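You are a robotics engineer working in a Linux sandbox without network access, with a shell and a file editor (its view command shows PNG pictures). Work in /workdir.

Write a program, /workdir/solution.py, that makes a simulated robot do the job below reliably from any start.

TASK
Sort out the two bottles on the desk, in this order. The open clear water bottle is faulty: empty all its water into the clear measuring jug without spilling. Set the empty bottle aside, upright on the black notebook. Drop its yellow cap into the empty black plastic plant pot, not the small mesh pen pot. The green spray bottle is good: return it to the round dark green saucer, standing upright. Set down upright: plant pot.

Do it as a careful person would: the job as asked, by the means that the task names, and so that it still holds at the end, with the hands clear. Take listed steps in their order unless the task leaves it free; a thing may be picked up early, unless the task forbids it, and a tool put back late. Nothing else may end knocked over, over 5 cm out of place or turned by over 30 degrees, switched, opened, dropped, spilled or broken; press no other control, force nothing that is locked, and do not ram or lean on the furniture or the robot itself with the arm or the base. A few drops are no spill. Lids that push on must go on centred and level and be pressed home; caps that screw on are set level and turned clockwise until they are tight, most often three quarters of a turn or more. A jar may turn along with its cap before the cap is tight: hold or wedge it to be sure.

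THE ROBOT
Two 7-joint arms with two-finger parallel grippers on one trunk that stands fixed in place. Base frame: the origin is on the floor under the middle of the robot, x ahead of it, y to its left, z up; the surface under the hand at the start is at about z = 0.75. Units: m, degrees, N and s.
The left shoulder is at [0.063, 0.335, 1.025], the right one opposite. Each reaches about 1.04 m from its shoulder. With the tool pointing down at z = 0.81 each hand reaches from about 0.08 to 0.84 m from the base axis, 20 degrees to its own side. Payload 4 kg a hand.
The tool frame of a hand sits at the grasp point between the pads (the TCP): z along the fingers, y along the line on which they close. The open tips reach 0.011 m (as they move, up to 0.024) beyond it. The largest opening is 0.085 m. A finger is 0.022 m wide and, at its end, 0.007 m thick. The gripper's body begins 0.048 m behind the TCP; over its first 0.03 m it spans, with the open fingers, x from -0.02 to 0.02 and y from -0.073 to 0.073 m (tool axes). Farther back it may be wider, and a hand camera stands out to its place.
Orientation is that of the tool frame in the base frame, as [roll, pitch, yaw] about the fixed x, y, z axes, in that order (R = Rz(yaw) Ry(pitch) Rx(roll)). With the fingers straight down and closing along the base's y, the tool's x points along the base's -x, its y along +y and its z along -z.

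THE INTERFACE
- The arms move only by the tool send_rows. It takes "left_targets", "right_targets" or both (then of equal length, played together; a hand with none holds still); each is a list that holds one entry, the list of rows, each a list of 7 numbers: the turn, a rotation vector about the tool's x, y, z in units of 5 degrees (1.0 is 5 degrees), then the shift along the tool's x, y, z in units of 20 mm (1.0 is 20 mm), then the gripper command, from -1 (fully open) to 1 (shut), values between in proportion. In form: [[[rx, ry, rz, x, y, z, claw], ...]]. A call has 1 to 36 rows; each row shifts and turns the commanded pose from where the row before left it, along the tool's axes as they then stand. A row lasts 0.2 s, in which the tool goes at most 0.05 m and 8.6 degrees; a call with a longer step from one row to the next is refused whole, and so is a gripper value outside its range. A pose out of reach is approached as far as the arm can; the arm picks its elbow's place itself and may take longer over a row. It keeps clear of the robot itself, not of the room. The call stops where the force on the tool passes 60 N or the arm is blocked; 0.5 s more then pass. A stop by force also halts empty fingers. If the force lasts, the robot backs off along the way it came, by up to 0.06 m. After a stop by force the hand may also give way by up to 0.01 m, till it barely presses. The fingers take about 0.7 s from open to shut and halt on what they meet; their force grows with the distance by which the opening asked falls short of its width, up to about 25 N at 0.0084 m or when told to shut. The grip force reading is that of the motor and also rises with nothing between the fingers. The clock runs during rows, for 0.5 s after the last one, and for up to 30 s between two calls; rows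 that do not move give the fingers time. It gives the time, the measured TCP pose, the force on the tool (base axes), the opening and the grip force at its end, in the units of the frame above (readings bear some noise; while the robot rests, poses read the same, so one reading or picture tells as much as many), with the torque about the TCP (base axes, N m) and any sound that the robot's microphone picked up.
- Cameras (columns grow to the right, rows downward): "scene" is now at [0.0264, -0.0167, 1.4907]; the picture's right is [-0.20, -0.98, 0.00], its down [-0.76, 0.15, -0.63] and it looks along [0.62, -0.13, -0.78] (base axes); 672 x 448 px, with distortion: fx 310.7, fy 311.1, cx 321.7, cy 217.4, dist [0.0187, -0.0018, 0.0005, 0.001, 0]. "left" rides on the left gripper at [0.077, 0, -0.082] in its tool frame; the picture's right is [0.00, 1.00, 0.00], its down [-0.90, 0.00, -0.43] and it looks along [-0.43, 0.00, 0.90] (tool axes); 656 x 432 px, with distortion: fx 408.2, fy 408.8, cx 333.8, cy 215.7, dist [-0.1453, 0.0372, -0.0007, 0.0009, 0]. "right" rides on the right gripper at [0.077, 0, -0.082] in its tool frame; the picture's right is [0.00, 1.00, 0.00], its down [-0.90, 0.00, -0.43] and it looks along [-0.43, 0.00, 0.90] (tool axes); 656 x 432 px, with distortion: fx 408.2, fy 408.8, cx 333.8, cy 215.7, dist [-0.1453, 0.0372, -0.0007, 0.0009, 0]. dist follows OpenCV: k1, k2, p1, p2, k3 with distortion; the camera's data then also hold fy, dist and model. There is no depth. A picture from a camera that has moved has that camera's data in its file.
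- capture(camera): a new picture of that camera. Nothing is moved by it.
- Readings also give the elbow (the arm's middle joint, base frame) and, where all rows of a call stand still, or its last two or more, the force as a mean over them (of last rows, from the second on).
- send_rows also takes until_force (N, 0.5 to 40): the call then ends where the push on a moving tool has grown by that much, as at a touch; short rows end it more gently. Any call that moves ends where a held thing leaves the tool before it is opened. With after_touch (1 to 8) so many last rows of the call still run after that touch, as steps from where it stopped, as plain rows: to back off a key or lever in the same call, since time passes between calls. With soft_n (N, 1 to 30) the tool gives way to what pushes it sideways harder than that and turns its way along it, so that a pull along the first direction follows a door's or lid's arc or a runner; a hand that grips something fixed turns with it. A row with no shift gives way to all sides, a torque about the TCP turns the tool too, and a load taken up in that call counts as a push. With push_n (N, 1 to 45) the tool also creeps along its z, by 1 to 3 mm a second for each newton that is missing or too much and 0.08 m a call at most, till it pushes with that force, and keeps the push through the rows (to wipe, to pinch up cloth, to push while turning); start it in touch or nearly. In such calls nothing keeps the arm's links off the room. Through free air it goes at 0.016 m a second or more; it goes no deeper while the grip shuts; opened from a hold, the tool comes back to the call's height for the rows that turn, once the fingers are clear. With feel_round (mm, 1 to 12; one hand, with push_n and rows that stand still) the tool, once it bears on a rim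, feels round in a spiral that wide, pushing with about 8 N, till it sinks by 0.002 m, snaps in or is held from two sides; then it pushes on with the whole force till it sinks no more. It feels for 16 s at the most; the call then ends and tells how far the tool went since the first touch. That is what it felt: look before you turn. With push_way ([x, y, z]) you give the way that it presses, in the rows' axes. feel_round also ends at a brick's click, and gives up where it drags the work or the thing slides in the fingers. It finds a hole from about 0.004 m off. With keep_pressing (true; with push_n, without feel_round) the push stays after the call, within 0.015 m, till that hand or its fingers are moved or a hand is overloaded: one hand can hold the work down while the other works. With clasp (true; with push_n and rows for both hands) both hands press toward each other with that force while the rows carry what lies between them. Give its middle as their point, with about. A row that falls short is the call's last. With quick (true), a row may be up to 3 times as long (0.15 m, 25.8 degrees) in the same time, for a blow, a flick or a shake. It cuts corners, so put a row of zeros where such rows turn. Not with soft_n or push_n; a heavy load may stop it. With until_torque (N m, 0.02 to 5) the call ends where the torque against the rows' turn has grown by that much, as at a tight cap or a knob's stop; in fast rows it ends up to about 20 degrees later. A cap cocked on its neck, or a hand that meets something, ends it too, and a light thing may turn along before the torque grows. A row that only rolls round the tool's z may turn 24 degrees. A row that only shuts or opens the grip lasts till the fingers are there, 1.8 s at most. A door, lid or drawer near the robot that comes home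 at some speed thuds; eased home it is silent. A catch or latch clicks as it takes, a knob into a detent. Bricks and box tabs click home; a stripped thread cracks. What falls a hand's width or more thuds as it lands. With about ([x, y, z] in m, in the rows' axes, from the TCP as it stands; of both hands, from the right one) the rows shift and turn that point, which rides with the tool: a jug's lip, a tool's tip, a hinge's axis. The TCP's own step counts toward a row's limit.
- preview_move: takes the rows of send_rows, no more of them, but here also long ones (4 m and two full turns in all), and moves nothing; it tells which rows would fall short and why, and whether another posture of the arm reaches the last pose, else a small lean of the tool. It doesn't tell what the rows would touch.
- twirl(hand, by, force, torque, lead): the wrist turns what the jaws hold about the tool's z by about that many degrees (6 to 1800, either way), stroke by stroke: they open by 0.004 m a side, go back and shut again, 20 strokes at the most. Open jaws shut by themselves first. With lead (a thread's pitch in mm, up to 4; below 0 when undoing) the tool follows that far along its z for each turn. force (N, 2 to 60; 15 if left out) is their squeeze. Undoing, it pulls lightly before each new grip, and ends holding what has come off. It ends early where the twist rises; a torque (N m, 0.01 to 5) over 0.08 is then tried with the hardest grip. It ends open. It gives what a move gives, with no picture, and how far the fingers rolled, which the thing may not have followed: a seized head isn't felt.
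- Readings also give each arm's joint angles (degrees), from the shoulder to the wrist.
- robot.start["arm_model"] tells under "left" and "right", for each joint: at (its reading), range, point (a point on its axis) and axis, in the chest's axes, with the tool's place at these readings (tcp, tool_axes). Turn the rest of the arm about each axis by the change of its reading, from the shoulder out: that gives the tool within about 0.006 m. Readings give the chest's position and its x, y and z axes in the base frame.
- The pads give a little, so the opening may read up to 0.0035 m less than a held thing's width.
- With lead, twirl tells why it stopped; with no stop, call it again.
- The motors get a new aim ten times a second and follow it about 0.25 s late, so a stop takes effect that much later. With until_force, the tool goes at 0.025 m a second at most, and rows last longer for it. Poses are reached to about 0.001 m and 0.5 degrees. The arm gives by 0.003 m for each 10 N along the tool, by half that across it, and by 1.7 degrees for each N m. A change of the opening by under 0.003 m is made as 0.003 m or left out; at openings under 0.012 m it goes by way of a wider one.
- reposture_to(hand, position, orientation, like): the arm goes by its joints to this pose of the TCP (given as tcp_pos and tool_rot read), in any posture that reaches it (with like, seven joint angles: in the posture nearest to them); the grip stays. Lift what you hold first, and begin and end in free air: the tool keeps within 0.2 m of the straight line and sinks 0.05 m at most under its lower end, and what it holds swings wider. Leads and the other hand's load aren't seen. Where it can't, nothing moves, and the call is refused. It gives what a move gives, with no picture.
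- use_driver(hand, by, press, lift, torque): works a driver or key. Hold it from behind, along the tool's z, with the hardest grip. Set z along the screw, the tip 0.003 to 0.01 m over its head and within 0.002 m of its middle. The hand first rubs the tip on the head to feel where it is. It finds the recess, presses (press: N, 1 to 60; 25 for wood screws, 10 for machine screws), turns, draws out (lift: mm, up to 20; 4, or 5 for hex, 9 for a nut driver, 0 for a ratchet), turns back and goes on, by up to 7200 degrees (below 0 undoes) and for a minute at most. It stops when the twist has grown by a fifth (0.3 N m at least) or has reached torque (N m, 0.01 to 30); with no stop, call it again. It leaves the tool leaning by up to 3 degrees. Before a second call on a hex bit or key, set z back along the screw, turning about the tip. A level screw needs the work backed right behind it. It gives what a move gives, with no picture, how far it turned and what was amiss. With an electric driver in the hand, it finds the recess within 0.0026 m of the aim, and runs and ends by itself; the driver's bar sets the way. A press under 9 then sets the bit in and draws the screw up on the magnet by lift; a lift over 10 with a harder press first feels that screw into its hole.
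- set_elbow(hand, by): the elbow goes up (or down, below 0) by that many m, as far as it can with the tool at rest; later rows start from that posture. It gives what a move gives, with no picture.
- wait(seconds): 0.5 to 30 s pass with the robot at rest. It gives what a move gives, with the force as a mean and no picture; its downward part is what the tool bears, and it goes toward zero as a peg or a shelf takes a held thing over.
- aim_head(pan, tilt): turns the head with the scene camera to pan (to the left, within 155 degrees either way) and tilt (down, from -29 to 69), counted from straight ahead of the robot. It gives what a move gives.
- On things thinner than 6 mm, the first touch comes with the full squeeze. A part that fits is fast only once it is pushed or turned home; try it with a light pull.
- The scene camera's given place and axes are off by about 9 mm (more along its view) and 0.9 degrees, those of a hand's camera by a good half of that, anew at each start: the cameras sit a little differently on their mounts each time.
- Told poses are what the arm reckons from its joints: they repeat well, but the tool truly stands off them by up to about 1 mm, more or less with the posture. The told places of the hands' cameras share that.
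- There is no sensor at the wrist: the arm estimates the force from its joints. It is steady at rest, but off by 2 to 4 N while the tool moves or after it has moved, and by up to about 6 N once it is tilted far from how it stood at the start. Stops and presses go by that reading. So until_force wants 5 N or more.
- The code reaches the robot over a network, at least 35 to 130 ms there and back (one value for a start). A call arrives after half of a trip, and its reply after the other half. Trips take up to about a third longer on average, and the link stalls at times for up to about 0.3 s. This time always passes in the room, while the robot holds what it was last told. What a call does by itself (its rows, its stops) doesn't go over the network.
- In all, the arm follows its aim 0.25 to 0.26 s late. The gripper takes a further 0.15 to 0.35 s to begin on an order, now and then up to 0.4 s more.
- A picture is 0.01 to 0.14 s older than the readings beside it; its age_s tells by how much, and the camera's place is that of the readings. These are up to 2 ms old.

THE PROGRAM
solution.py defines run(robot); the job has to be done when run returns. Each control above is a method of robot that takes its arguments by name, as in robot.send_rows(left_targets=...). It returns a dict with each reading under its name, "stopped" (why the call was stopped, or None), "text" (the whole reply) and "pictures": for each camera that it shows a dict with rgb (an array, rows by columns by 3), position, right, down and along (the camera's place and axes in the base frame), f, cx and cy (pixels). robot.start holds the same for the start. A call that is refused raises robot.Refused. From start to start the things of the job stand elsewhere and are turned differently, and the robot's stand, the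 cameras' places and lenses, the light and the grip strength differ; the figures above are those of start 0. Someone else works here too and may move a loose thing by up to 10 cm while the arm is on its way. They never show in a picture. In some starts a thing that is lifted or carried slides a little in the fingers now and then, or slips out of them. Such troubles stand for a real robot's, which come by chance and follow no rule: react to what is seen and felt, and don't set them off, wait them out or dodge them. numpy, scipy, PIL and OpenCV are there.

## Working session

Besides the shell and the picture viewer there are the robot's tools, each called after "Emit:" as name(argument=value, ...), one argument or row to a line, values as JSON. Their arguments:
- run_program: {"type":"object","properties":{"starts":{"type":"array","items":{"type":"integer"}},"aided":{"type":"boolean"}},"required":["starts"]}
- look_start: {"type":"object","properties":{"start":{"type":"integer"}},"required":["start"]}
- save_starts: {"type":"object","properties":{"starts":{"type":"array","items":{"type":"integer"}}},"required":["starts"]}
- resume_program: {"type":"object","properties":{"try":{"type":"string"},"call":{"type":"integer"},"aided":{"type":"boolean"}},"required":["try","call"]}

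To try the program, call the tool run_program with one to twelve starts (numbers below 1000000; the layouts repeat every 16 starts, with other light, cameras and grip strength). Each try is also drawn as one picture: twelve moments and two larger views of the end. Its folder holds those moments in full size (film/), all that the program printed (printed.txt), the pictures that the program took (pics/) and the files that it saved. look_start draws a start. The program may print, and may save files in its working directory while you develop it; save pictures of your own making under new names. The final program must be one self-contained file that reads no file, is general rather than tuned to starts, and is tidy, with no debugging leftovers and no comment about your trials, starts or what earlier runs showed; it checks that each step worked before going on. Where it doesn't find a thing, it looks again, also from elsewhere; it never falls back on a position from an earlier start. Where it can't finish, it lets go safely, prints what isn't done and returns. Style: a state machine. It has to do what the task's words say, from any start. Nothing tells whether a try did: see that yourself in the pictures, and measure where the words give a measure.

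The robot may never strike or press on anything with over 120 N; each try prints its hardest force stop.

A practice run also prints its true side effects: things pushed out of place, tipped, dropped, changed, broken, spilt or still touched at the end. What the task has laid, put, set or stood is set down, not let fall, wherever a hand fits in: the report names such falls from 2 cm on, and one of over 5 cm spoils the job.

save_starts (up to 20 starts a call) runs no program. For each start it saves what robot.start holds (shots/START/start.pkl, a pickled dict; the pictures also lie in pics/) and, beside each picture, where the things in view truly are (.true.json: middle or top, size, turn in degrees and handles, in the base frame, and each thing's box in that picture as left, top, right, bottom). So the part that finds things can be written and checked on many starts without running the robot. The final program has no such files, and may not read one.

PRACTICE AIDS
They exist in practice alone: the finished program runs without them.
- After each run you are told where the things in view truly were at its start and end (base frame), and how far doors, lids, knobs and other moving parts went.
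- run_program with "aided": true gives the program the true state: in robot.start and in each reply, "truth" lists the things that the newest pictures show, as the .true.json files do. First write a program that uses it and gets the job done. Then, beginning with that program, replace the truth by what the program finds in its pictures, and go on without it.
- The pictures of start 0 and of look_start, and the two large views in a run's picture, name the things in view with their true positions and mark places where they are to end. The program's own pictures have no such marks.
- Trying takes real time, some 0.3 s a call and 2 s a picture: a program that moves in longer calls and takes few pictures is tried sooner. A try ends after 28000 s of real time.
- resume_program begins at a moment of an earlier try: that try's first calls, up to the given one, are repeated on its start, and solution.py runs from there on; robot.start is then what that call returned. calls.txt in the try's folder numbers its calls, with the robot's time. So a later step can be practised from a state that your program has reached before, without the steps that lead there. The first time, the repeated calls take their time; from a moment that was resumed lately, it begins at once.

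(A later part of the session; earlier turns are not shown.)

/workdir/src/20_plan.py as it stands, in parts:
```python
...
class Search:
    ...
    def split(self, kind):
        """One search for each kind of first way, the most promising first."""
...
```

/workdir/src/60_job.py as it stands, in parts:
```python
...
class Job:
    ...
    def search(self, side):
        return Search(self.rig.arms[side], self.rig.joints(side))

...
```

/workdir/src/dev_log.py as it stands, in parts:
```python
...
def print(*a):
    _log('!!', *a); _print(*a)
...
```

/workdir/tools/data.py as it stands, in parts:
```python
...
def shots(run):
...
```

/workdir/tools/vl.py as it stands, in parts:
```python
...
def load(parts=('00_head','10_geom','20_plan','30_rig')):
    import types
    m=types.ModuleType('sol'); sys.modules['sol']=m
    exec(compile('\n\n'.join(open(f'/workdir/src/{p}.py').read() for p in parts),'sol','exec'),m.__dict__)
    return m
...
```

Emit:
run_program(
  starts=[3,7,8,9,10,11,12,13,14,15],
  aided=true,
)

```text
start 3: the program ran to its end; ended at 331 s after 147 calls; force stops 0; side effects: none; picture: runs/012_start3/film.png
truly, at the start (base frame, m): water bottle middle [0.659, -0.204, 0.856], turned -64.0 degrees; water jug middle [0.595, -0.038, 0.822], turned -5.0 degrees; song notebook middle [0.824, 0.277, 0.756], turned 68.0 degrees; lid middle [0.67, 0.42, 0.756], turned -90.0 degrees; plastic plant pot middle [0.544, 0.293, 0.81], turned 16.0 degrees; plant mister middle [0.764, -0.29, 0.862], turned 57.0 degrees; plant saucer middle [0.562, -0.444, 0.76], turned -179.0 degrees
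truly, at the end (base frame, m): water bottle middle [0.826, 0.283, 0.869], turned -74.0 degrees; water jug middle [0.596, -0.036, 0.822], turned -4.0 degrees; song notebook middle [0.824, 0.277, 0.756], turned 68.0 degrees; plastic plant pot middle [0.544, 0.293, 0.81], turned 16.0 degrees; plant mister middle [0.56, -0.447, 0.867], turned 75.0 degrees; plant saucer middle [0.562, -0.444, 0.76], turned -179.0 degrees; plant mister trigger middle [0.552, -0.477, 0.935], turned to -0.0 degrees (shut 0.0, open 20.0)
truly, parts that move: plant mister trigger turns from 0 (shut) to 20 (open) degrees: -0 at the start, -0 to -0 on the way, -0 at the end; f six piano key turns from 0 (shut) to 2 (open) degrees: -0 at the start, -0 to -0 on the way, -0 at the end; e six piano key turns from 0 (shut) to 2 (open) degrees: -0 at the start, -0 to -0 on the way, -0 at the end; g six piano key turns from 0 (shut) to 2 (open) degrees: -0 at the start, -0 to -0 on the way, -0 at the end; d six piano key turns from 0 (shut) to 2 (open) degrees: -0 at the start, -0 to -0 on the way, -0 at the end; f three piano key turns from 0 (shut) to 2 (open) degrees: -0 at the start, -0 to -0 on the way, -0 at the end; e three piano key turns from 0 (shut) to 2 (open) degrees: -0 at the start, -0 to -0 on the way, -0 at the end; d three piano key turns from 0 (shut) to 2 (open) degrees: -0 at the start, -0 to -0 on the way, -0 at the end
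pour: the jug has moved
drop_cap: the pot has moved
take_sprayer: the sprayer has moved
stand_sprayer: the right hand was stopped: TEST DROP

start 7: the program ran to its end; ended at 332 s after 138 calls; force stops 0; side effects: none; picture: runs/012_start7/film.png
truly, at the start (base frame, m): water bottle middle [0.45, -0.033, 0.856], turned 114.0 degrees; water jug middle [0.503, 0.143, 0.822], turned -127.0 degrees; song notebook middle [0.732, 0.291, 0.756], turned -95.0 degrees; lid middle [0.57, 0.42, 0.756], turned -90.0 degrees; plastic plant pot middle [0.445, 0.331, 0.81], turned 93.0 degrees; plant mister middle [0.792, -0.315, 0.862], turned -24.0 degrees; plant saucer middle [0.478, -0.375, 0.76], turned -136.0 degrees
truly, at the end (base frame, m): water bottle middle [0.731, 0.292, 0.869], turned -162.0 degrees; water jug middle [0.503, 0.143, 0.822], turned -127.0 degrees; song notebook middle [0.732, 0.291, 0.756], turned -95.0 degrees; lid middle [0.448, 0.329, 0.76], turned -110.0 degrees; plastic plant pot middle [0.445, 0.331, 0.81], turned 93.0 degrees; plant mister middle [0.478, -0.37, 0.867], turned -135.0 degrees; plant saucer middle [0.478, -0.375, 0.76], turned -136.0 degrees; plant mister trigger middle [0.5, -0.348, 0.935], turned to -0.0 degrees (shut 0.0, open 20.0); computer mouse middle [0.75, 0.45, 0.769], turned -82.0 degrees
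truly, parts that move: plant mister trigger turns from 0 (shut) to 20 (open) degrees: -0 at the start, -0 to -0 on the way, -0 at the end; a four piano key turns from 0 (shut) to 2 (open) degrees: -0 at the start, -0 to -0 on the way, -0 at the end; g four piano key turns from 0 (shut) to 2 (open) degrees: -0 at the start, -0 to -0 on the way, -0 at the end; b four piano key turns from 0 (shut) to 2 (open) degrees: -0 at the start, -0 to -0 on the way, -0 at the end; f four piano key turns from 0 (shut) to 2 (open) degrees: -0 at the start, -0 to -0 on the way, -0 at the end; c five piano key turns from 0 (shut) to 2 (open) degrees: -0 at the start, -0 to -0 on the way, -0 at the end; f three piano key turns from 0 (shut) to 2 (open) degrees: -0 at the start, -0 to -0 on the way, -0 at the end; e three piano key turns from 0 (shut) to 2 (open) degrees: -0 at the start, -0 to -0 on the way, -0 at the end
pour: the jug has moved
drop_cap: the pot has moved
stand_sprayer: the right hand was stopped: TEST DROP

start 8: the program ran to its end; ended at 341 s after 143 calls; force stops 0; side effects: mister tipped; blue stick was pushed out of place; mister was dropped, not set down; picture: runs/012_start8/film.png
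truly, at the start (base frame, m): water bottle middle [0.557, -0.32, 0.856], turned 31.0 degrees; water jug middle [0.527, 0.016, 0.822], turned 174.0 degrees; song notebook middle [0.779, 0.199, 0.756], turned -90.0 degrees; lid middle [0.62, 0.42, 0.756], turned -90.0 degrees; plastic plant pot middle [0.566, 0.257, 0.81], turned 82.0 degrees; plant mister middle [0.866, -0.347, 0.862], turned 80.0 degrees; plant saucer middle [0.51, -0.603, 0.76], turned 101.0 degrees
truly, at the end (base frame, m): water bottle middle [0.778, 0.199, 0.869], turned 21.0 degrees; water jug middle [0.527, 0.016, 0.822], turned 174.0 degrees; song notebook middle [0.779, 0.199, 0.756], turned -90.0 degrees; lid middle [0.567, 0.253, 0.76], turned -126.0 degrees; plastic plant pot middle [0.566, 0.257, 0.81], turned 82.0 degrees; plant mister middle [0.842, -0.207, 0.778], turned -47.0 degrees; plant saucer middle [0.51, -0.603, 0.76], turned 101.0 degrees
truly, parts that move: plant mister trigger turns from 0 (shut) to 20 (open) degrees: -0 at the start, -0 to -0 on the way, -0 at the end; f four piano key turns from 0 (shut) to 2 (open) degrees: -0 at the start, -0 to -0 on the way, -0 at the end; d four piano key turns from 0 (shut) to 2 (open) degrees: -0 at the start, -0 to -0 on the way, -0 at the end; e four piano key turns from 0 (shut) to 2 (open) degrees: -0 at the start, -0 to -0 on the way, -0 at the end; a three piano key turns from 0 (shut) to 2 (open) degrees: -0 at the start, -0 to -0 on the way, -0 at the end; b three piano key turns from 0 (shut) to 2 (open) degrees: -0 at the start, -0 to -0 on the way, -0 at the end; g three piano key turns from 0 (shut) to 2 (open) degrees: -0 at the start, -0 to -0 on the way, -0 at the end; c four piano key turns from 0 (shut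) to 2 (open) degrees: -0 at the start, -0 to -0 on the way, -0 at the end
pour: the jug has moved
take_cap: the cap has moved
stand_sprayer: the right hand was stopped: TEST DROP
take_sprayer: there is no way to take the sprayer and go on
take_sprayer: there is no way to take the sprayer and go on
take_sprayer: there is no way to take the sprayer and go on
take_sprayer: there is no way to take the sprayer and go on
take_sprayer: there is no way to take the sprayer and go on
take_sprayer: there is no way to take the sprayer and go on
Not done: stand the spray bottle on the saucer.

start 9: the program ran to its end; ended at 539 s after 207 calls; force stops 0; side effects: mister tipped; harmonica was pushed out of place; picture: runs/012_start9/film.png
truly, at the start (base frame, m): water bottle middle [0.525, -0.321, 0.856], turned 135.0 degrees; water jug middle [0.579, 0.047, 0.822], turned 38.0 degrees; song notebook middle [0.86, 0.23, 0.756], turned -10.0 degrees; lid middle [0.67, 0.42, 0.756], turned -90.0 degrees; plastic plant pot middle [0.598, 0.239, 0.81], turned -104.0 degrees; plant mister middle [0.858, -0.328, 0.862], turned -173.0 degrees; plant saucer middle [0.591, -0.53, 0.76], turned -15.0 degrees
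truly, at the end (base frame, m): water bottle middle [0.858, 0.242, 0.869], turned 165.0 degrees; water jug middle [0.579, 0.047, 0.822], turned 38.0 degrees; song notebook middle [0.86, 0.23, 0.756], turned -10.0 degrees; plastic plant pot middle [0.598, 0.239, 0.81], turned -104.0 degrees; plant mister middle [0.888, -0.166, 0.78], turned 145.0 degrees; plant saucer middle [0.591, -0.53, 0.76], turned -15.0 degrees
truly, parts that move: plant mister trigger turns from 0 (shut) to 20 (open) degrees: -0 at the start, -0 to -0 on the way, -0 at the end; g three piano key turns from 0 (shut) to 2 (open) degrees: -0 at the start, -0 to -0 on the way, -0 at the end; a three piano key turns from 0 (shut) to 2 (open) degrees: -0 at the start, -0 to -0 on the way, -0 at the end; f three piano key turns from 0 (shut) to 2 (open) degrees: -0 at the start, -0 to -0 on the way, -0 at the end; b three piano key turns from 0 (shut) to 2 (open) degrees: -0 at the start, -0 to -0 on the way, -0 at the end; e three piano key turns from 0 (shut) to 2 (open) degrees: -0 at the start, -0 to -0 on the way, -0 at the end; c four piano key turns from 0 (shut) to 2 (open) degrees: -0 at the start, -0 to -0 on the way, -0 at the end; d three piano key turns from 0 (shut) to 2 (open) degrees: -0 at the start, -0 to -0 on the way, -0 at the end
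take_bottle: the bottle has moved
take_cap: the cap has moved
take_sprayer: the sprayer has moved
stand_sprayer: the right hand was stopped: TEST DROP
take_sprayer: the right hand was stopped: stopped in row 18 (right hand): the force on the tool changed by as much as was asked; the commanded pose now lies on the row's line, as far along as the tool got
take_sprayer: the right hand was stopped: stopped in row 10 (right hand): the held thing left the tool; the commanded pose is now the measured one
take_sprayer: the right hand was stopped: stopped in row 9 (right hand): the held thing left the tool; the commanded pose is now the measured one
take_sprayer: the right hand was stopped: stopped in row 11 (right hand): the held thing left the tool; the commanded pose is now the measured one
take_sprayer: the right hand was stopped: stopped in row 32 (right hand): the held thing left the tool; the commanded pose is now the measured one
Not done: stand the spray bottle on the saucer.

start 10: the program ran to its end; ended at 343 s after 145 calls; force stops 0; side effects: none; picture: runs/012_start10/film.png
truly, at the start (base frame, m): water bottle middle [0.468, -0.079, 0.856], turned -139.0 degrees; water jug middle [0.517, 0.173, 0.822], turned 23.0 degrees; song notebook middle [0.76, 0.23, 0.756], turned -10.0 degrees; lid middle [0.57, 0.42, 0.756], turned -90.0 degrees; plastic plant pot middle [0.457, 0.4, 0.81], turned -78.0 degrees; plant mister middle [0.764, -0.423, 0.862], turned 84.0 degrees; plant saucer middle [0.478, -0.378, 0.76], turned -104.0 degrees
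truly, at the end (base frame, m): water bottle middle [0.76, 0.237, 0.869], turned -165.0 degrees; water jug middle [0.517, 0.173, 0.822], turned 23.0 degrees; song notebook middle [0.76, 0.23, 0.756], turned -10.0 degrees; lid middle [0.44, 0.406, 0.76], turned 5.0 degrees; plastic plant pot middle [0.457, 0.4, 0.81], turned -78.0 degrees; plant mister middle [0.482, -0.381, 0.867], turned 120.0 degrees; plant saucer middle [0.478, -0.378, 0.76], turned -104.0 degrees; plant mister trigger middle [0.498, -0.407, 0.935], turned to -0.0 degrees (shut 0.0, open 20.0)
truly, parts that move: plant mister trigger turns from 0 (shut) to 20 (open) degrees: -0 at the start, -0 to -0 on the way, -0 at the end; a three piano key turns from 0 (shut) to 2 (open) degrees: -0 at the start, -0 to -0 on the way, -0 at the end; b three piano key turns from 0 (shut) to 2 (open) degrees: -0 at the start, -0 to -0 on the way, -0 at the end; g three piano key turns from 0 (shut) to 2 (open) degrees: -0 at the start, -0 to -0 on the way, -0 at the end; c four piano key turns from 0 (shut) to 2 (open) degrees: -0 at the start, -0 to -0 on the way, -0 at the end; d four piano key turns from 0 (shut) to 2 (open) degrees: -0 at the start, -0 to -0 on the way, -0 at the end; f three piano key turns from 0 (shut) to 2 (open) degrees: -0 at the start, -0 to -0 on the way, -0 at the end; e four piano key turns from 0 (shut) to 2 (open) degrees: -0 at the start, -0 to -0 on the way, -0 at the end
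stand_bottle: the notebook has moved
take_cap: the cap has moved
take_sprayer: the sprayer has moved
stand_sprayer: the right hand was stopped: TEST DROP

start 11: the program ran to its end; ended at 360 s after 169 calls; force stops 0; side effects: none; picture: runs/012_start11/film.png
truly, at the start (base frame, m): water bottle middle [0.703, -0.205, 0.856], turned 168.0 degrees; water jug middle [0.591, 0.076, 0.822], turned -150.0 degrees; song notebook middle [0.839, 0.303, 0.756], turned 96.0 degrees; lid middle [0.67, 0.47, 0.756], turned -90.0 degrees; plastic plant pot middle [0.568, 0.328, 0.81], turned 28.0 degrees; plant mister middle [0.884, -0.345, 0.862], turned 134.0 degrees; plant saucer middle [0.57, -0.394, 0.76], turned 74.0 degrees
truly, at the end (base frame, m): water bottle middle [0.833, 0.318, 0.869], turned -135.0 degrees; water jug middle [0.591, 0.076, 0.822], turned -150.0 degrees; song notebook middle [0.839, 0.303, 0.756], turned 96.0 degrees; lid middle [0.567, 0.332, 0.76], turned -108.0 degrees; plastic plant pot middle [0.568, 0.328, 0.81], turned 28.0 degrees; plant mister middle [0.564, -0.407, 0.867], turned 75.0 degrees; plant saucer middle [0.57, -0.394, 0.76], turned 74.0 degrees; plant mister trigger middle [0.556, -0.436, 0.935], turned to -0.0 degrees (shut 0.0, open 20.0)
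truly, parts that move: plant mister trigger turns from 0 (shut) to 20 (open) degrees: -0 at the start, -0 to -0 on the way, -0 at the end; a five piano key turns from 0 (shut) to 2 (open) degrees: -0 at the start, -0 to -0 on the way, -0 at the end; b five piano key turns from 0 (shut) to 2 (open) degrees: -0 at the start, -0 to -0 on the way, -0 at the end; g five piano key turns from 0 (shut) to 2 (open) degrees: -0 at the start, -0 to -0 on the way, -0 at the end; c six piano key turns from 0 (shut) to 2 (open) degrees: -0 at the start, -0 to -0 on the way, -0 at the end; f six piano key turns from 0 (shut) to 2 (open) degrees: -0 at the start, -0 to -0 on the way, -0 at the end; e six piano key turns from 0 (shut) to 2 (open) degrees: -0 at the start, -0 to -0 on the way, -0 at the end; d six piano key turns from 0 (shut) to 2 (open) degrees: -0 at the start, -0 to -0 on the way, -0 at the end
pour: the jug has moved
drop_cap: the pot has moved
take_sprayer: the sprayer is no longer seen
take_sprayer: the sprayer is no longer seen
take_sprayer: the sprayer is no longer seen
stand_sprayer: the right hand was stopped: TEST DROP

start 12: the program ran to its end; ended at 360 s after 150 calls; force stops 0; side effects: none; picture: runs/012_start12/film.png
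truly, at the start (base frame, m): water bottle middle [0.658, -0.256, 0.856], turned -135.0 degrees; water jug middle [0.603, 0.044, 0.822], turned -121.0 degrees; song notebook middle [0.823, 0.196, 0.756], turned 7.0 degrees; plastic plant pot middle [0.503, 0.273, 0.81], turned -6.0 degrees; plant mister middle [0.862, -0.476, 0.862], turned -157.0 degrees; plant saucer middle [0.538, -0.564, 0.76], turned 168.0 degrees
truly, at the end (base frame, m): water bottle middle [0.827, 0.204, 0.869], turned -139.0 degrees; water jug middle [0.603, 0.044, 0.822], turned -121.0 degrees; song notebook middle [0.823, 0.196, 0.756], turned 7.0 degrees; lid middle [0.503, 0.274, 0.76], turned -72.0 degrees; plastic plant pot middle [0.503, 0.273, 0.81], turned -6.0 degrees; plant mister middle [0.544, -0.551, 0.867], turned -135.0 degrees; plant saucer middle [0.538, -0.564, 0.76], turned 168.0 degrees; plant mister trigger middle [0.566, -0.53, 0.935], turned to -0.0 degrees (shut 0.0, open 20.0)
truly, parts that move: plant mister trigger turns from 0 (shut) to 20 (open) degrees: -0 at the start, -0 to -0 on the way, -0 at the end; f six piano key turns from 0 (shut) to 2 (open) degrees: -0 at the start, -0 to -0 on the way, -0 at the end; d six piano key turns from 0 (shut) to 2 (open) degrees: -0 at the start, -0 to -0 on the way, -0 at the end; e six piano key turns from 0 (shut) to 2 (open) degrees: -0 at the start, -0 to -0 on the way, -0 at the end; c six piano key turns from 0 (shut) to 2 (open) degrees: -0 at the start, -0 to -0 on the way, -0 at the end; g six piano key turns from 0 (shut) to 2 (open) degrees: -0 at the start, -0 to -0 on the way, -0 at the end; b five piano key turns from 0 (shut) to 2 (open) degrees: -0 at the start, -0 to -0 on the way, -0 at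 the end; a five piano key turns from 0 (shut) to 2 (open) degrees: -0 at the start, -0 to -0 on the way, -0 at the end
pour: the jug has moved
drop_cap: the pot has moved
stand_sprayer: the right hand was stopped: TEST DROP

start 13: the program ran to its end; ended at 524 s after 212 calls; force stops 0; side effects: mister tipped; mister was dropped, not set down; picture: runs/012_start13/film.png
truly, at the start (base frame, m): water bottle middle [0.426, -0.038, 0.856], turned -119.0 degrees; water jug middle [0.536, 0.122, 0.822], turned -62.0 degrees; song notebook middle [0.734, 0.329, 0.756], turned -5.0 degrees; lid middle [0.57, 0.47, 0.756], turned -90.0 degrees; plastic plant pot middle [0.442, 0.421, 0.81], turned 171.0 degrees; plant mister middle [0.724, -0.336, 0.862], turned -22.0 degrees; plant saucer middle [0.525, -0.237, 0.76], turned -110.0 degrees
truly, at the end (base frame, m): water bottle middle [0.73, 0.341, 0.869], turned -90.0 degrees; water jug middle [0.536, 0.122, 0.822], turned -62.0 degrees; song notebook middle [0.734, 0.329, 0.756], turned -5.0 degrees; lid middle [0.444, 0.42, 0.76], turned -9.0 degrees; plastic plant pot middle [0.442, 0.421, 0.81], turned 171.0 degrees; plant mister middle [0.691, -0.171, 0.772], turned 8.0 degrees; plant saucer middle [0.525, -0.237, 0.76], turned -110.0 degrees
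truly, parts that move: plant mister trigger turns from 0 (shut) to 20 (open) degrees: -0 at the start, -0 to -0 on the way, -0 at the end; d five piano key turns from 0 (shut) to 2 (open) degrees: -0 at the start, -0 to -0 on the way, -0 at the end; f five piano key turns from 0 (shut) to 2 (open) degrees: -0 at the start, -0 to -0 on the way, -0 at the end; e five piano key turns from 0 (shut) to 2 (open) degrees: -0 at the start, -0 to -0 on the way, -0 at the end; c five piano key turns from 0 (shut) to 2 (open) degrees: -0 at the start, -0 to -0 on the way, -0 at the end; b four piano key turns from 0 (shut) to 2 (open) degrees: -0 at the start, -0 to -0 on the way, -0 at the end; g five piano key turns from 0 (shut) to 2 (open) degrees: -0 at the start, -0 to -0 on the way, -0 at the end; a three piano key turns from 0 (shut) to 2 (open) degrees: -0 at the start, -0 to -0 on the way, -0 at the end
stand_bottle: the notebook has moved
drop_cap: the pot has moved
stand_sprayer: the right hand was stopped: TEST DROP
take_sprayer: the right hand was stopped: stopped in row 18 (right hand): the force on the tool changed by as much as was asked; the commanded pose now lies on the row's line, as far along as the tool got
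take_sprayer: the right hand was stopped: stopped in row 16 (right hand): the force on the tool changed by as much as was asked; the commanded pose now lies on the row's line, as far along as the tool got
take_sprayer: the right hand was stopped: stopped in row 16 (right hand): the force on the tool changed by as much as was asked; the commanded pose now lies on the row's line, as far along as the tool got
take_sprayer: the right hand was stopped: stopped in row 16 (right hand): the force on the tool changed by as much as was asked; the commanded pose now lies on the row's line, as far along as the tool got
take_sprayer: the right hand was stopped: stopped in row 15 (right hand): the force on the tool changed by as much as was asked; the commanded pose now lies on the row's line, as far along as the tool got
take_sprayer: the right hand was stopped: stopped in row 17 (right hand): the force on the tool changed by as much as was asked; the commanded pose now lies on the row's line, as far along as the tool got
Not done: stand the spray bottle on the saucer.

start 14: the program ran to its end; ended at 295 s after 129 calls; force stops 0; side effects: none; picture: runs/012_start14/film.png
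truly, at the start (base frame, m): water bottle middle [0.471, -0.332, 0.856], turned 76.0 degrees; water jug middle [0.507, -0.019, 0.822], turned 146.0 degrees; song notebook middle [0.74, 0.205, 0.756], turned 10.0 degrees; lid middle [0.57, 0.37, 0.756], turned -90.0 degrees; plastic plant pot middle [0.444, 0.309, 0.81], turned -93.0 degrees; plant mister middle [0.814, -0.325, 0.862], turned 135.0 degrees; plant saucer middle [0.482, -0.568, 0.76], turned -12.0 degrees
truly, at the end (base frame, m): water bottle middle [0.744, 0.207, 0.869], turned 60.0 degrees; water jug middle [0.507, -0.019, 0.822], turned 146.0 degrees; song notebook middle [0.74, 0.205, 0.756], turned 10.0 degrees; lid middle [0.445, 0.311, 0.76], turned -89.0 degrees; plastic plant pot middle [0.448, 0.312, 0.81], turned -93.0 degrees; plant mister middle [0.477, -0.576, 0.867], turned 60.0 degrees; plant saucer middle [0.482, -0.568, 0.76], turned -12.0 degrees; plant mister trigger middle [0.462, -0.603, 0.935], turned to -0.0 degrees (shut 0.0, open 20.0)
truly, parts that move: plant mister trigger turns from 0 (shut) to 20 (open) degrees: -0 at the start, -0 to -0 on the way, -0 at the end; f three piano key turns from 0 (shut) to 2 (open) degrees: -0 at the start, -0 to -0 on the way, -0 at the end; g three piano key turns from 0 (shut) to 2 (open) degrees: -0 at the start, -0 to -0 on the way, -0 at the end; e three piano key turns from 0 (shut) to 2 (open) degrees: -0 at the start, -0 to -0 on the way, -0 at the end; a three piano key turns from 0 (shut) to 2 (open) degrees: -0 at the start, -0 to -0 on the way, -0 at the end; d three piano key turns from 0 (shut) to 2 (open) degrees: -0 at the start, -0 to -0 on the way, -0 at the end; b three piano key turns from 0 (shut) to 2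 (open) degrees: -0 at the start, -0 to -0 on the way, -0 at the end; c three piano key turns from 0 (shut) to 2 (open) degrees: -0 at the start, -0 to -0 on the way, -0 at the end
take_bottle: the bottle has moved
drop_cap: the pot has moved
stand_sprayer: the right hand was stopped: TEST DROP

start 15: the program ran to its end; ended at 347 s after 148 calls; force stops 0; side effects: saucer was pushed out of place; picture: runs/012_start15/film.png
truly, at the start (base frame, m): water bottle middle [0.607, -0.075, 0.856], turned -146.0 degrees; water jug middle [0.611, 0.093, 0.822], turned 104.0 degrees; song notebook middle [0.81, 0.23, 0.756], turned -10.0 degrees; lid middle [0.62, 0.42, 0.756], turned -90.0 degrees; plastic plant pot middle [0.517, 0.279, 0.81], turned -172.0 degrees; plant mister middle [0.823, -0.38, 0.862], turned -165.0 degrees; plant saucer middle [0.572, -0.298, 0.76], turned 88.0 degrees
truly, at the end (base frame, m): water bottle middle [0.81, 0.236, 0.869], turned 164.0 degrees; water jug middle [0.611, 0.093, 0.822], turned 104.0 degrees; song notebook middle [0.81, 0.23, 0.756], turned -10.0 degrees; lid middle [0.518, 0.28, 0.76], turned -130.0 degrees; plastic plant pot middle [0.517, 0.279, 0.81], turned -172.0 degrees; plant mister middle [0.498, -0.197, 0.867], turned -105.0 degrees; plant saucer middle [0.497, -0.208, 0.759], turned 110.0 degrees; plant mister trigger middle [0.506, -0.168, 0.935], turned to -0.0 degrees (shut 0.0, open 20.0)
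truly, parts that move: b four piano key turns from 0 (shut) to 2 (open) degrees: -0 at the start, -0 to -0 on the way, -0 at the end; a four piano key turns from 0 (shut) to 2 (open) degrees: -0 at the start, -0 to -0 on the way, -0 at the end; c five piano key turns from 0 (shut) to 2 (open) degrees: -0 at the start, -0 to -0 on the way, -0 at the end; g four piano key turns from 0 (shut) to 2 (open) degrees: -0 at the start, -0 to -0 on the way, -0 at the end; d five piano key turns from 0 (shut) to 2 (open) degrees: -0 at the start, -0 to -0 on the way, -0 at the end; f four piano key turns from 0 (shut) to 2 (open) degrees: -0 at the start, -0 to -0 on the way, -0 at the end; e five piano key turns from 0 (shut) to 2 (open) degrees: -0 at the start, -0 to -0 on the way, -0 at the end; e four piano key turns from 0 (shut) to 2 (open) degrees: -0 at the start, -0 to -0 on the way, -0 at the end
stand_bottle: the notebook has moved
take_cap: the cap has moved
take_sprayer: the sprayer has moved
stand_sprayer: the right hand was stopped: TEST DROP
```

```bash
cd /workdir; for d in runs/011_start{0,1,2,3,4,7} runs/012_*; do python3 - $d <<'EOF'
import sys,re,pickle,numpy as np
d=sys.argv[1]; L=open(d+'/log.txt').read().splitlines()
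i=next(k for k,l in enumerate(L) if 'stand_sprayer: the right hand was stopped: TEST' in l)
a=L[i-2]; n=int(a.split()[4]); ch=next((l for l in L[i:] if 'CHANGE plant mister' in l),'')
st=pickle.load(open(d+'/shots.pkl','rb'))['start']; rng=np.random.default_rng(int(abs(st['left_tcp_pos'][0])*1e4)); 
print(d[5:],'rows',n,'TILTED' if n>=13 else '',re.search(r'\[.*?\]',a).group(0),ch[22:100])
EOF
done; python3 tools/brief.py 012_start9 | cut -c1-170 | awk '!seen[$0]++';python3 tools/brief.py 012_start13 | cut -c1-170 | awk '!seen[$0]++' | head -20
```

```text
011_start0 rows 17 TILTED [0.5972, -0.3323, 1.0045] [0.643, -0.216, 0.862] -> [0.58, -0.413, 0.772] tilt 95 yaw 23.0 
011_start1 rows 14 TILTED [0.7446, -0.2904, 1.0106] [0.808, -0.217, 0.862] -> [0.758, -0.199, 0.862] tilt 0 yaw -169.0 
011_start2 rows 17 TILTED [0.606, -0.5041, 1.0292] [0.727, -0.414, 0.862] -> [0.608, -0.363, 0.772] tilt 95 yaw -132.0 
011_start3 rows 11  [0.686, -0.3475, 1.025] [0.764, -0.29, 0.862] -> [0.674, -0.156, 0.772] tilt 95 yaw -8.0 
011_start4 rows 16 TILTED [0.6423, -0.2875, 1.0488] [0.765, -0.254, 0.862] -> [0.813, -0.156, 0.772] tilt 95 yaw 117.0 
011_start7 rows 15 TILTED [0.7044, -0.3397, 1.0067] [0.792, -0.315, 0.862] -> [0.676, -0.303, 0.792] tilt 85 yaw -78.0 
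012_start10 rows 16 TILTED [0.6931, -0.4016, 1.0249] [0.764, -0.423, 0.862] -> [0.682, -0.401, 0.929] tilt 9 yaw 83.0 inhand [ 1.  
012_start11 rows 14 TILTED [0.8333, -0.337, 1.0246] [0.884, -0.345, 0.862] -> [0.839, -0.36, 0.929] tilt 5 yaw 124.0 inhand [-6. -
012_start12 rows 10  [0.7703, -0.5161, 1.0547] [0.862, -0.476, 0.862] -> [0.814, -0.5, 0.862] tilt 0 yaw -160.0 
012_start13 rows 17 TILTED [0.6246, -0.2558, 1.0171] [0.724, -0.336, 0.862] -> [0.722, -0.202, 0.774] tilt 92 yaw -22.0 
012_start14 rows 13 TILTED [0.7933, -0.3285, 1.0256] [0.814, -0.325, 0.862] -> [0.796, -0.336, 0.929] tilt 2 yaw 131.0 inhand [ 4. 
012_start15 rows 17 TILTED [0.6855, -0.3341, 1.0383] [0.823, -0.38, 0.862] -> [0.657, -0.384, 0.862] tilt 0 yaw -154.0 
012_start3 rows 11  [0.6857, -0.3468, 1.0252] [0.764, -0.29, 0.862] -> [0.703, -0.341, 0.862] tilt 0 yaw 63.0 
012_start7 rows 15 TILTED [0.7022, -0.3407, 1.0069] [0.792, -0.315, 0.862] -> [0.656, -0.298, 0.791] tilt 85 yaw -30.0 
012_start8 rows 11  [0.7753, -0.3905, 1.0255] [0.866, -0.347, 0.862] -> [0.842, -0.207, 0.778] tilt 90 yaw -47.0 
012_start9 rows 9  [0.791, -0.3706, 1.0247] [0.858, -0.328, 0.862] -> [0.793, -0.19, 0.772] tilt 95 yaw -169.0 
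===== 012_start9 real 1532
   survey !! TEST SHIFT bottle [0.082 0.007 0.   ]
   take_bottle !! take_bottle: the bottle has moved
   survey !! TEST SHIFT cap [-0.082  0.027  0.   ]
   take_cap !! take_cap: the cap has moved
   survey !! TEST SHIFT sprayer [-0.066 -0.066  0.   ]
   take_sprayer !! take_sprayer: the sprayer has moved
   stand_sprayer !! stand_sprayer: the right hand was stopped: TEST DROP
   survey find sprayer 3 0.16/0.64/0.49/0.38 [ 0.807 -0.299  0.774] yaw -167 FALLEN 102 err [-1.  2. -0.] dyaw 1
   take_sprayer CHANGE harmonica [0.8, -0.1, 0.76] -> [0.837, -0.069, 0.76] tilt 0 yaw -81.0
   take_sprayer find sprayer 1 0.32/0.69/0.56/0.48 [ 0.803 -0.297  0.78 ] yaw -168 FALLEN 101 err [-3.  5.  7.] dyaw 0
   take_sprayer find sprayer 1 0.35/0.66/0.55/0.52 [ 0.809 -0.302  0.774] yaw -168 FALLEN 101 err [ 3. -0. -6.] dyaw 0
   take_sprayer topped: stopped in row 18 (right hand): the force on the tool changed by as much as was asked; the commanded pose now lies on the row's line, as far along
   survey find sprayer 3 0.27/0.75/0.61/0.50 [ 0.811 -0.298  0.772] yaw -165 FALLEN 104 err [-1.  4. -0.] dyaw 3
   take_sprayer find sprayer 1 0.31/0.69/0.55/0.48 [ 0.806 -0.296  0.784] yaw -167 FALLEN 102 err [-3.  5.  7.] dyaw 1
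   take_sprayer find sprayer 1 0.32/0.63/0.53/0.54 [ 0.813 -0.301  0.778] yaw -166 FALLEN 103 err [ 2.  0. -0.] dyaw 2
   take_sprayer 07] [-12  64 -32  54  -3  50  97] gap 0.0 34.1 F [0.9, -0.3, 0.9] stopped in row 10 (right hand): the held thing left the tool; the commanded pose is now 
   take_sprayer !! take_sprayer: the right hand was stopped: stopped in row 10 (right hand): the held thing left the tool; the commanded pose is now the measured one
   survey find sprayer 3 0.26/0.80/0.61/0.53 [ 0.811 -0.308  0.777] yaw -172 FALLEN 97 err [-2. -2.  1.] dyaw 0
   take_sprayer CHANGE harmonica [0.837, -0.069, 0.76] -> [0.842, -0.067, 0.76] tilt 0 yaw -78.0
   take_sprayer find sprayer 1 0.31/0.68/0.58/0.47 [ 0.81  -0.305  0.776] yaw -173 FALLEN 96 err [-0.  1. -1.] dyaw 0
   take_sprayer find sprayer 1 0.33/0.72/0.55/0.58 [ 0.811 -0.303  0.771] yaw -172 FALLEN 97 err [-1.  3. -0.] dyaw 0
   take_sprayer 72] [ -6  60 -25  56   1  45  84] gap 0.0 23.9 F [1.3, -0.9, -1.4] stopped in row 9 (right hand): the held thing left the tool; the commanded pose is now 
   take_sprayer !! take_sprayer: the right hand was stopped: stopped in row 9 (right hand): the held thing left the tool; the commanded pose is now the measured one
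   survey find sprayer 3 0.30/0.76/0.61/0.57 [ 0.812 -0.305  0.778] yaw -177 FALLEN 92 err [-1. -1.  1.] dyaw 1
   take_sprayer CHANGE harmonica [0.842, -0.067, 0.76] -> [0.852, -0.064, 0.76] tilt 0 yaw -75.0
   take_sprayer find sprayer 1 0.33/0.68/0.57/0.48 [ 0.813 -0.302  0.773] yaw -177 FALLEN 92 err [-1.  2.  2.] dyaw 1
   take_sprayer find sprayer 1 0.33/0.69/0.56/0.56 [ 0.817 -0.299  0.773] yaw -177 FALLEN 93 err [ 1.  5. -1.] dyaw 1
   take_sprayer 34] [ -9  62 -24  53 -12  48  93] gap 0.0 33.3 F [0.5, 0.7, -0.4] stopped in row 11 (right hand): the held thing left the tool; the commanded pose is now 
   take_sprayer !! take_sprayer: the right hand was stopped: stopped in row 11 (right hand): the held thing left the tool; the commanded pose is now the measured one
   survey find sprayer 3 0.30/0.78/0.62/0.54 [ 0.825 -0.296  0.778] yaw -174 FALLEN 94 err [-3. -1.  2.] dyaw 1
   take_sprayer CHANGE harmonica [0.852, -0.064, 0.76] -> [0.866, -0.057, 0.76] tilt 0 yaw -70.0
   take_sprayer find sprayer 1 0.31/0.70/0.57/0.47 [ 0.827 -0.293  0.781] yaw -175 FALLEN 94 err [-1.  2.  3.] dyaw 0
   take_sprayer find sprayer 1 0.32/0.72/0.56/0.58 [ 0.825 -0.291  0.778] yaw -176 FALLEN 93 err [-0.  4.  2.] dyaw 0
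   take_sprayer 637] [-48  86 -75  77 -32  18 118] gap 0.0 33.4 F [1.5, 0.8, 0.6] stopped in row 32 (right hand): the held thing left the tool; the commanded pose is now 
   take_sprayer !! take_sprayer: the right hand was stopped: stopped in row 32 (right hand): the held thing left the tool; the commanded pose is now the measured one
   give_up !! Not done: stand the spray bottle on the saucer.
   low pot 95 note 96 sauc 93 mug 78 tamb 96 spra 16 bott 68 jug 77 cap 106 bott* 71 jug** 83 note* 95 cap** 98 pot** 98 spra* 31
===== 012_start13 real 1547
   survey !! TEST SHIFT notebook [-0.003 -0.05   0.   ]
   pour find jug 2 0.59 [0.523 0.136 0.75 ] yaw 36 err [-5. -0.  1.] dyaw 98
   stand_bottle !! stand_bottle: the notebook has moved
   survey find cap 3 0.78/1.01/0.48 NONE
   stand_bottle CHANGE water bottle [0.728, 0.278, 0.901] -> [0.727, 0.338, 0.897] tilt 1 yaw -90.0 inhand [-11.   0.  -7.] tilt 0
   survey !! TEST SHIFT pot [-0.081 -0.023  0.   ]
   drop_cap !! drop_cap: the pot has moved
   survey find bottle 3 0.55/0.40 NONE
   survey !! TEST SHIFT saucer [ 0.094 -0.023  0.   ]
   stand_sprayer !! stand_sprayer: the right hand was stopped: TEST DROP
   survey find sprayer 3 0.21/0.55/0.72/0.37 [ 0.688 -0.307  0.774] yaw -22 FALLEN 67 err [-1.  3. -2.] dyaw 0
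   take_sprayer CHANGE harmonica [0.7, -0.05, 0.76] -> [0.696, -0.023, 0.76] tilt 0 yaw -79.0
   take_sprayer find sprayer 1 0.34/0.63/0.78/0.52 [ 0.688 -0.304  0.782] yaw -22 FALLEN 67 err [-0.  5.  4.] dyaw 0
   take_sprayer find sprayer 1 0.33/0.59/0.72/0.58 [ 0.688 -0.31   0.771] yaw -22 FALLEN 67 err [ 0. -0. -6.] dyaw 0
   take_sprayer topped: stopped in row 18 (right hand): the force on the tool changed by as much as was asked; the commanded pose now lies on the row's line, as far along
   survey find sprayer 3 0.30/0.66/0.84/0.52 [ 0.692 -0.303  0.777] yaw -17 FALLEN 72 err [-2.  2. -1.] dyaw 0
   take_sprayer find sprayer 1 0.36/0.63/0.73/0.53 [ 0.691 -0.308  0.776] yaw -18 FALLEN 71 err [-1. -3. -4.] dyaw -1
   take_sprayer find sprayer 1 0.32/0.62/0.88/0.57 [ 0.691 -0.305  0.773] yaw -18 FALLEN 71 err [-1. -1. -4.] dyaw -1
   take_sprayer topped: stopped in row 16 (right hand): the force on the tool changed by as much as was asked; the commanded pose now lies on the row's line, as far along
```

```bash
cd /workdir; grep -H "inhand" runs/0{06,07,08,09,10,11,12}*/log.txt | python3 -c "
import sys,re
seen=set()
for l in sys.stdin:
    h=re.search(r'CHANGE (\w+ ?\w*) \[.*tilt (\d+) yaw \S+ inhand \[(.*?)\] tilt (\d+)',l)
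    if not h: continue
    v=[float(x) for x in h.group(3).split()]
    key=(l.split('/')[1],h.group(1))
    if max(map(abs,v))>7 and key not in seen: seen.add(key); print(*key,v,'tilt',h.group(2),h.group(4))
"
```

```text
007_start6 water bottle [2.0, 1.0, 12.0] tilt 21 0
009_start32 water bottle [-10.0, -0.0, -11.0] tilt 2 0
009_start32 plant mister [10.0, -2.0, -2.0] tilt 0 0
009_start33 plant mister [9.0, -0.0, 8.0] tilt 1 0
009_start34 plant mister [9.0, -0.0, 7.0] tilt 0 0
009_start36 plant mister [9.0, -1.0, 4.0] tilt 1 0
009_start37 water bottle [2.0, 1.0, -8.0] tilt 2 0
009_start37 plant mister [-10.0, -0.0, -3.0] tilt 0 0
009_start39 plant mister [10.0, 0.0, -3.0] tilt 0 0
010_start48 water bottle [-8.0, -1.0, -1.0] tilt 3 0
010_start51 plant mister [-16.0, 1.0, 36.0] tilt 5 0
011_start0 water bottle [-48.0, -1.0, 20.0] tilt 1 0
011_start0 plant mister [-4.0, -1.0, 9.0] tilt 3 0
011_start3 plant mister [8.0, -3.0, 2.0] tilt 4 0
012_start13 water bottle [-11.0, 0.0, -7.0] tilt 1 0
012_start14 water bottle [-7.0, -0.0, -9.0] tilt 1 0
012_start7 plant mister [-1.0, 0.0, 17.0] tilt 6 0
```

```bash
cd /workdir; sed -n '/TEST DROP/,$p' runs/012_start13/log.txt | grep -v "find \(pot\|note\|mug\|tamb\|jug\|bottle\|sauc\)" | sed -n 12,32p | cut -c1-200;  sed -n '/TEST DROP/,$p' runs/012_start9/log.txt | grep "plan\|send_rows right\|capture right" | head -24| cut -c1-150
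```

```text
# 112 capture left shot 36
# 113 capture right shot 37
  find sprayer 3 0.21/0.55/0.72/0.37 [ 0.688 -0.307  0.774] yaw -22 FALLEN 67 err [-1.  3. -2.] dyaw 0
== state take_sprayer 972
  plan_stand [(-20, 0.146, 5, True), (-20, 0.146, 5, True), ((-20, 0.146, 5, True), 0), -30, -30] ease 0.84
  plan [(-20, 0.146, 5, True), (-20, 0.146, 5, True), ((-20, 0.146, 5, True), 0), -30, -30] ease 0.84
# 114 reposture_to right  t 277.0 [0.4831, -0.4334, 1.3993] [ 81 -21  83  53  -8  91  76] gap 0.0853 0.1 F [-0.7, -0.6, -0.4]  
# 115 reposture_to right  t 279.3 [0.5838, -0.1749, 1.3438] [57 15 50 50 -3 82 59] gap 0.0853 0.0 F [1.2, -0.8, 0.1]  
# 116 reposture_to right  t 281.7 [0.7012, -0.0824, 0.9691] [37 51 21 47  2 74 42] gap 0.0853 0.1 F [0.2, -0.8, 0.4]  
  CHANGE harmonica [0.7, -0.05, 0.76] -> [0.696, -0.023, 0.76] tilt 0 yaw -79.0 
# 117 capture right shot 38
  find sprayer 1 0.34/0.63/0.78/0.52 [ 0.688 -0.304  0.782] yaw -22 FALLEN 67 err [-0.  5.  4.] dyaw 0
# 118 send_rows right 1 t 284.6 [0.7014, -0.0821, 0.9695] [37 51 21 47  2 74 42] gap 0.05 0.1 F [0.2, -1.0, 0.1]  
# 119 send_rows right 8 t 286.8 [0.7226, -0.1542, 0.8454] [31 54 19 62  2 53 45] gap 0.05 0.0 F [0.0, -1.1, -0.1]  
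# 120 capture right shot 39
  find sprayer 1 0.33/0.59/0.72/0.58 [ 0.688 -0.31   0.771] yaw -22 FALLEN 67 err [ 0. -0. -6.] dyaw 0
# 121 send_rows right 18 t 292.7 [0.7414, -0.1731, 0.7806] [28 61 18 61  2 48 45] gap 0.05 0.5 F [-0.5, -1.6, 0.5] stopped in row 18 (right hand): the force on the tool changed by as much as was asked
!! take_sprayer: the right hand was stopped: stopped in row 18 (right hand): the force on the tool changed by as much as was asked; the commanded pose now lies on the row's line, as far along as the t
== state recover 1037
# 122 send_rows left 1 t 293.4 [0.4757, 0.4667, 1.1815] [ 91 -24 127  85 145 -85 -82] gap 0.0853 0.0 F [-0.4, -5.6, 1.6]  
# 123 send_rows right 1 t 294.8 [0.7408, -0.1743, 0.7799] [28 61 18 62  2 47 45] gap 0.0697 0.0 F [1.0, -2.9, 0.8]  
# 116 send_rows right 6 t 289.1 [0.7467, -0.3776, 1.0786] [ 14  30  39  79 -49  47  49] gap 0.0 34.3 F [0.0, 0.8, -1.0]  
# 117 send_rows right 1 t 291.0 [0.7468, -0.3777, 1.0784] [ 14  30  39  79 -49  47  49] gap 0.0851 0.1 F [-0.2, 1.0, -0.8]  
  CHANGE plant mister [0.858, -0.328, 0.862] -> [0.793, -0.19, 0.772] tilt 95 yaw -169.0 
# 123 capture right shot 38
  plan_stand [(-20, 0.146, 5, True), (-20, 0.146, 5, True), ((-20, 0.146, 5, True), -30), -45, -45] ease 0.84
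  plan [(-20, 0.146, 5, True), (-20, 0.146, 5, True), ((-20, 0.146, 5, True), -30), -45, -45] ease 0.84
# 126 capture right shot 39
# 127 send_rows right 1 t 319.5 [0.6899, -0.1075, 0.9689] [29 39 12 68  0 54 81] gap 0.0503 0.1 F [-0.6, -0.8, -1.6]  
# 128 send_rows right 8 t 321.8 [0.7484, -0.1536, 0.8496] [22 52  9 66  0 43 84] gap 0.0503 0.0 F [-0.7, -0.4, -0.7]  
# 129 capture right shot 40
# 130 send_rows right 18 t 327.9 [0.7751, -0.1599, 0.7805] [19 60  7 62  0 39 86] gap 0.0503 0.0 F [0.3, -0.5, 1.2] stopped in row 18 (right hand): th
# 132 send_rows right 1 t 330.2 [0.7729, -0.1596, 0.7795] [19 60  7 63  0 38 86] gap 0.0703 0.1 F [-0.2, -0.5, 0.8]  
# 133 send_rows right 19 t 334.6 [0.749, -0.1595, 1.0494] [19 44  8 44  0 73 87] gap 0.0703 0.1 F [0.4, -0.6, -0.8]  
# 134 send_rows right 1 t 335.9 [0.7493, -0.1591, 1.0497] [19 44  8 44  1 73 87] gap 0.0851 0.1 F [0.1, 0.0, -0.4]  
# 140 capture right shot 43
  plan_stand [(-20, 0.146, 5, True), (-20, 0.146, 5, True), ((-20, 0.146, 5, True), -30), -45, -45] ease 0.81
  plan [(-20, 0.146, 5, True), (-20, 0.146, 5, True), ((-20, 0.146, 5, True), -30), -45, -45] ease 0.81
# 143 capture right shot 44
# 144 send_rows right 1 t 365.2 [0.6884, -0.1094, 0.9683] [20 39 -5 68 14 54 74] gap 0.0503 0.0 F [-0.3, -0.2, 0.1]  
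# 145 send_rows right 8 t 367.6 [0.748, -0.1534, 0.8471] [15 52 -5 67 15 43 76] gap 0.0503 0.0 F [-0.7, -0.1, -0.7]  
# 146 capture right shot 45
# 147 send_rows right 17 t 373.1 [0.7766, -0.1594, 0.7803] [13 60 -5 61 15 40 79] gap 0.0507 2.1 F [-4.3, -1.4, 8.2]  
# 148 send_rows right 1 t 375.1 [0.7764, -0.1592, 0.7793] [13 60 -5 62 15 39 79] gap 0.0296 43.3 F [-5.6, -1.6, 7.6]  
# 149 send_rows right 32 t 377.7 [0.7915, -0.1799, 0.8507] [-12  64 -32  54  -3  50  97] gap 0.0 34.1 F [0.9, -0.3, 0.9] stopped in row 10 (right hand
```

```bash
cd /workdir; grep -h "  plan \[(.*0.146" runs/011_start{0,2,3}/log.txt runs/012_start7/log.txt | cut -c1-100; python3 tools/data.py 012_start9:44,45,49,50+012_start13:38,39 2 640
```

```text
  plan [(0, 0.146, 5, True), (0, 0.146, 5, True), ((0, 0.146, 5, True), 150), -60, -60] ease 1.00
  plan [(0, 0.146, 5, True), (0, 0.146, 5, True), ((0, 0.146, 5, True), 150), -60, -60] ease 1.00
  plan [(0, 0.146, 5, True), (0, 0.146, 5, True), ((0, 0.146, 5, True), -90), -60, -60] ease 0.88
  plan [(0, 0.146, 5, False), (0, 0.146, 5, False), ((0, 0.146, 5, False), 0), 165, 165] ease 0.37
  plan [(0, 0.146, 5, False), (0, 0.146, 5, False), ((0, 0.146, 5, False), 0), 150, 150] ease 0.37
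  plan [(0, 0.146, 20, True), (0, 0.146, 20, True), ((0, 0.146, 20, True), -150), -45, -45] ease 1.0
```

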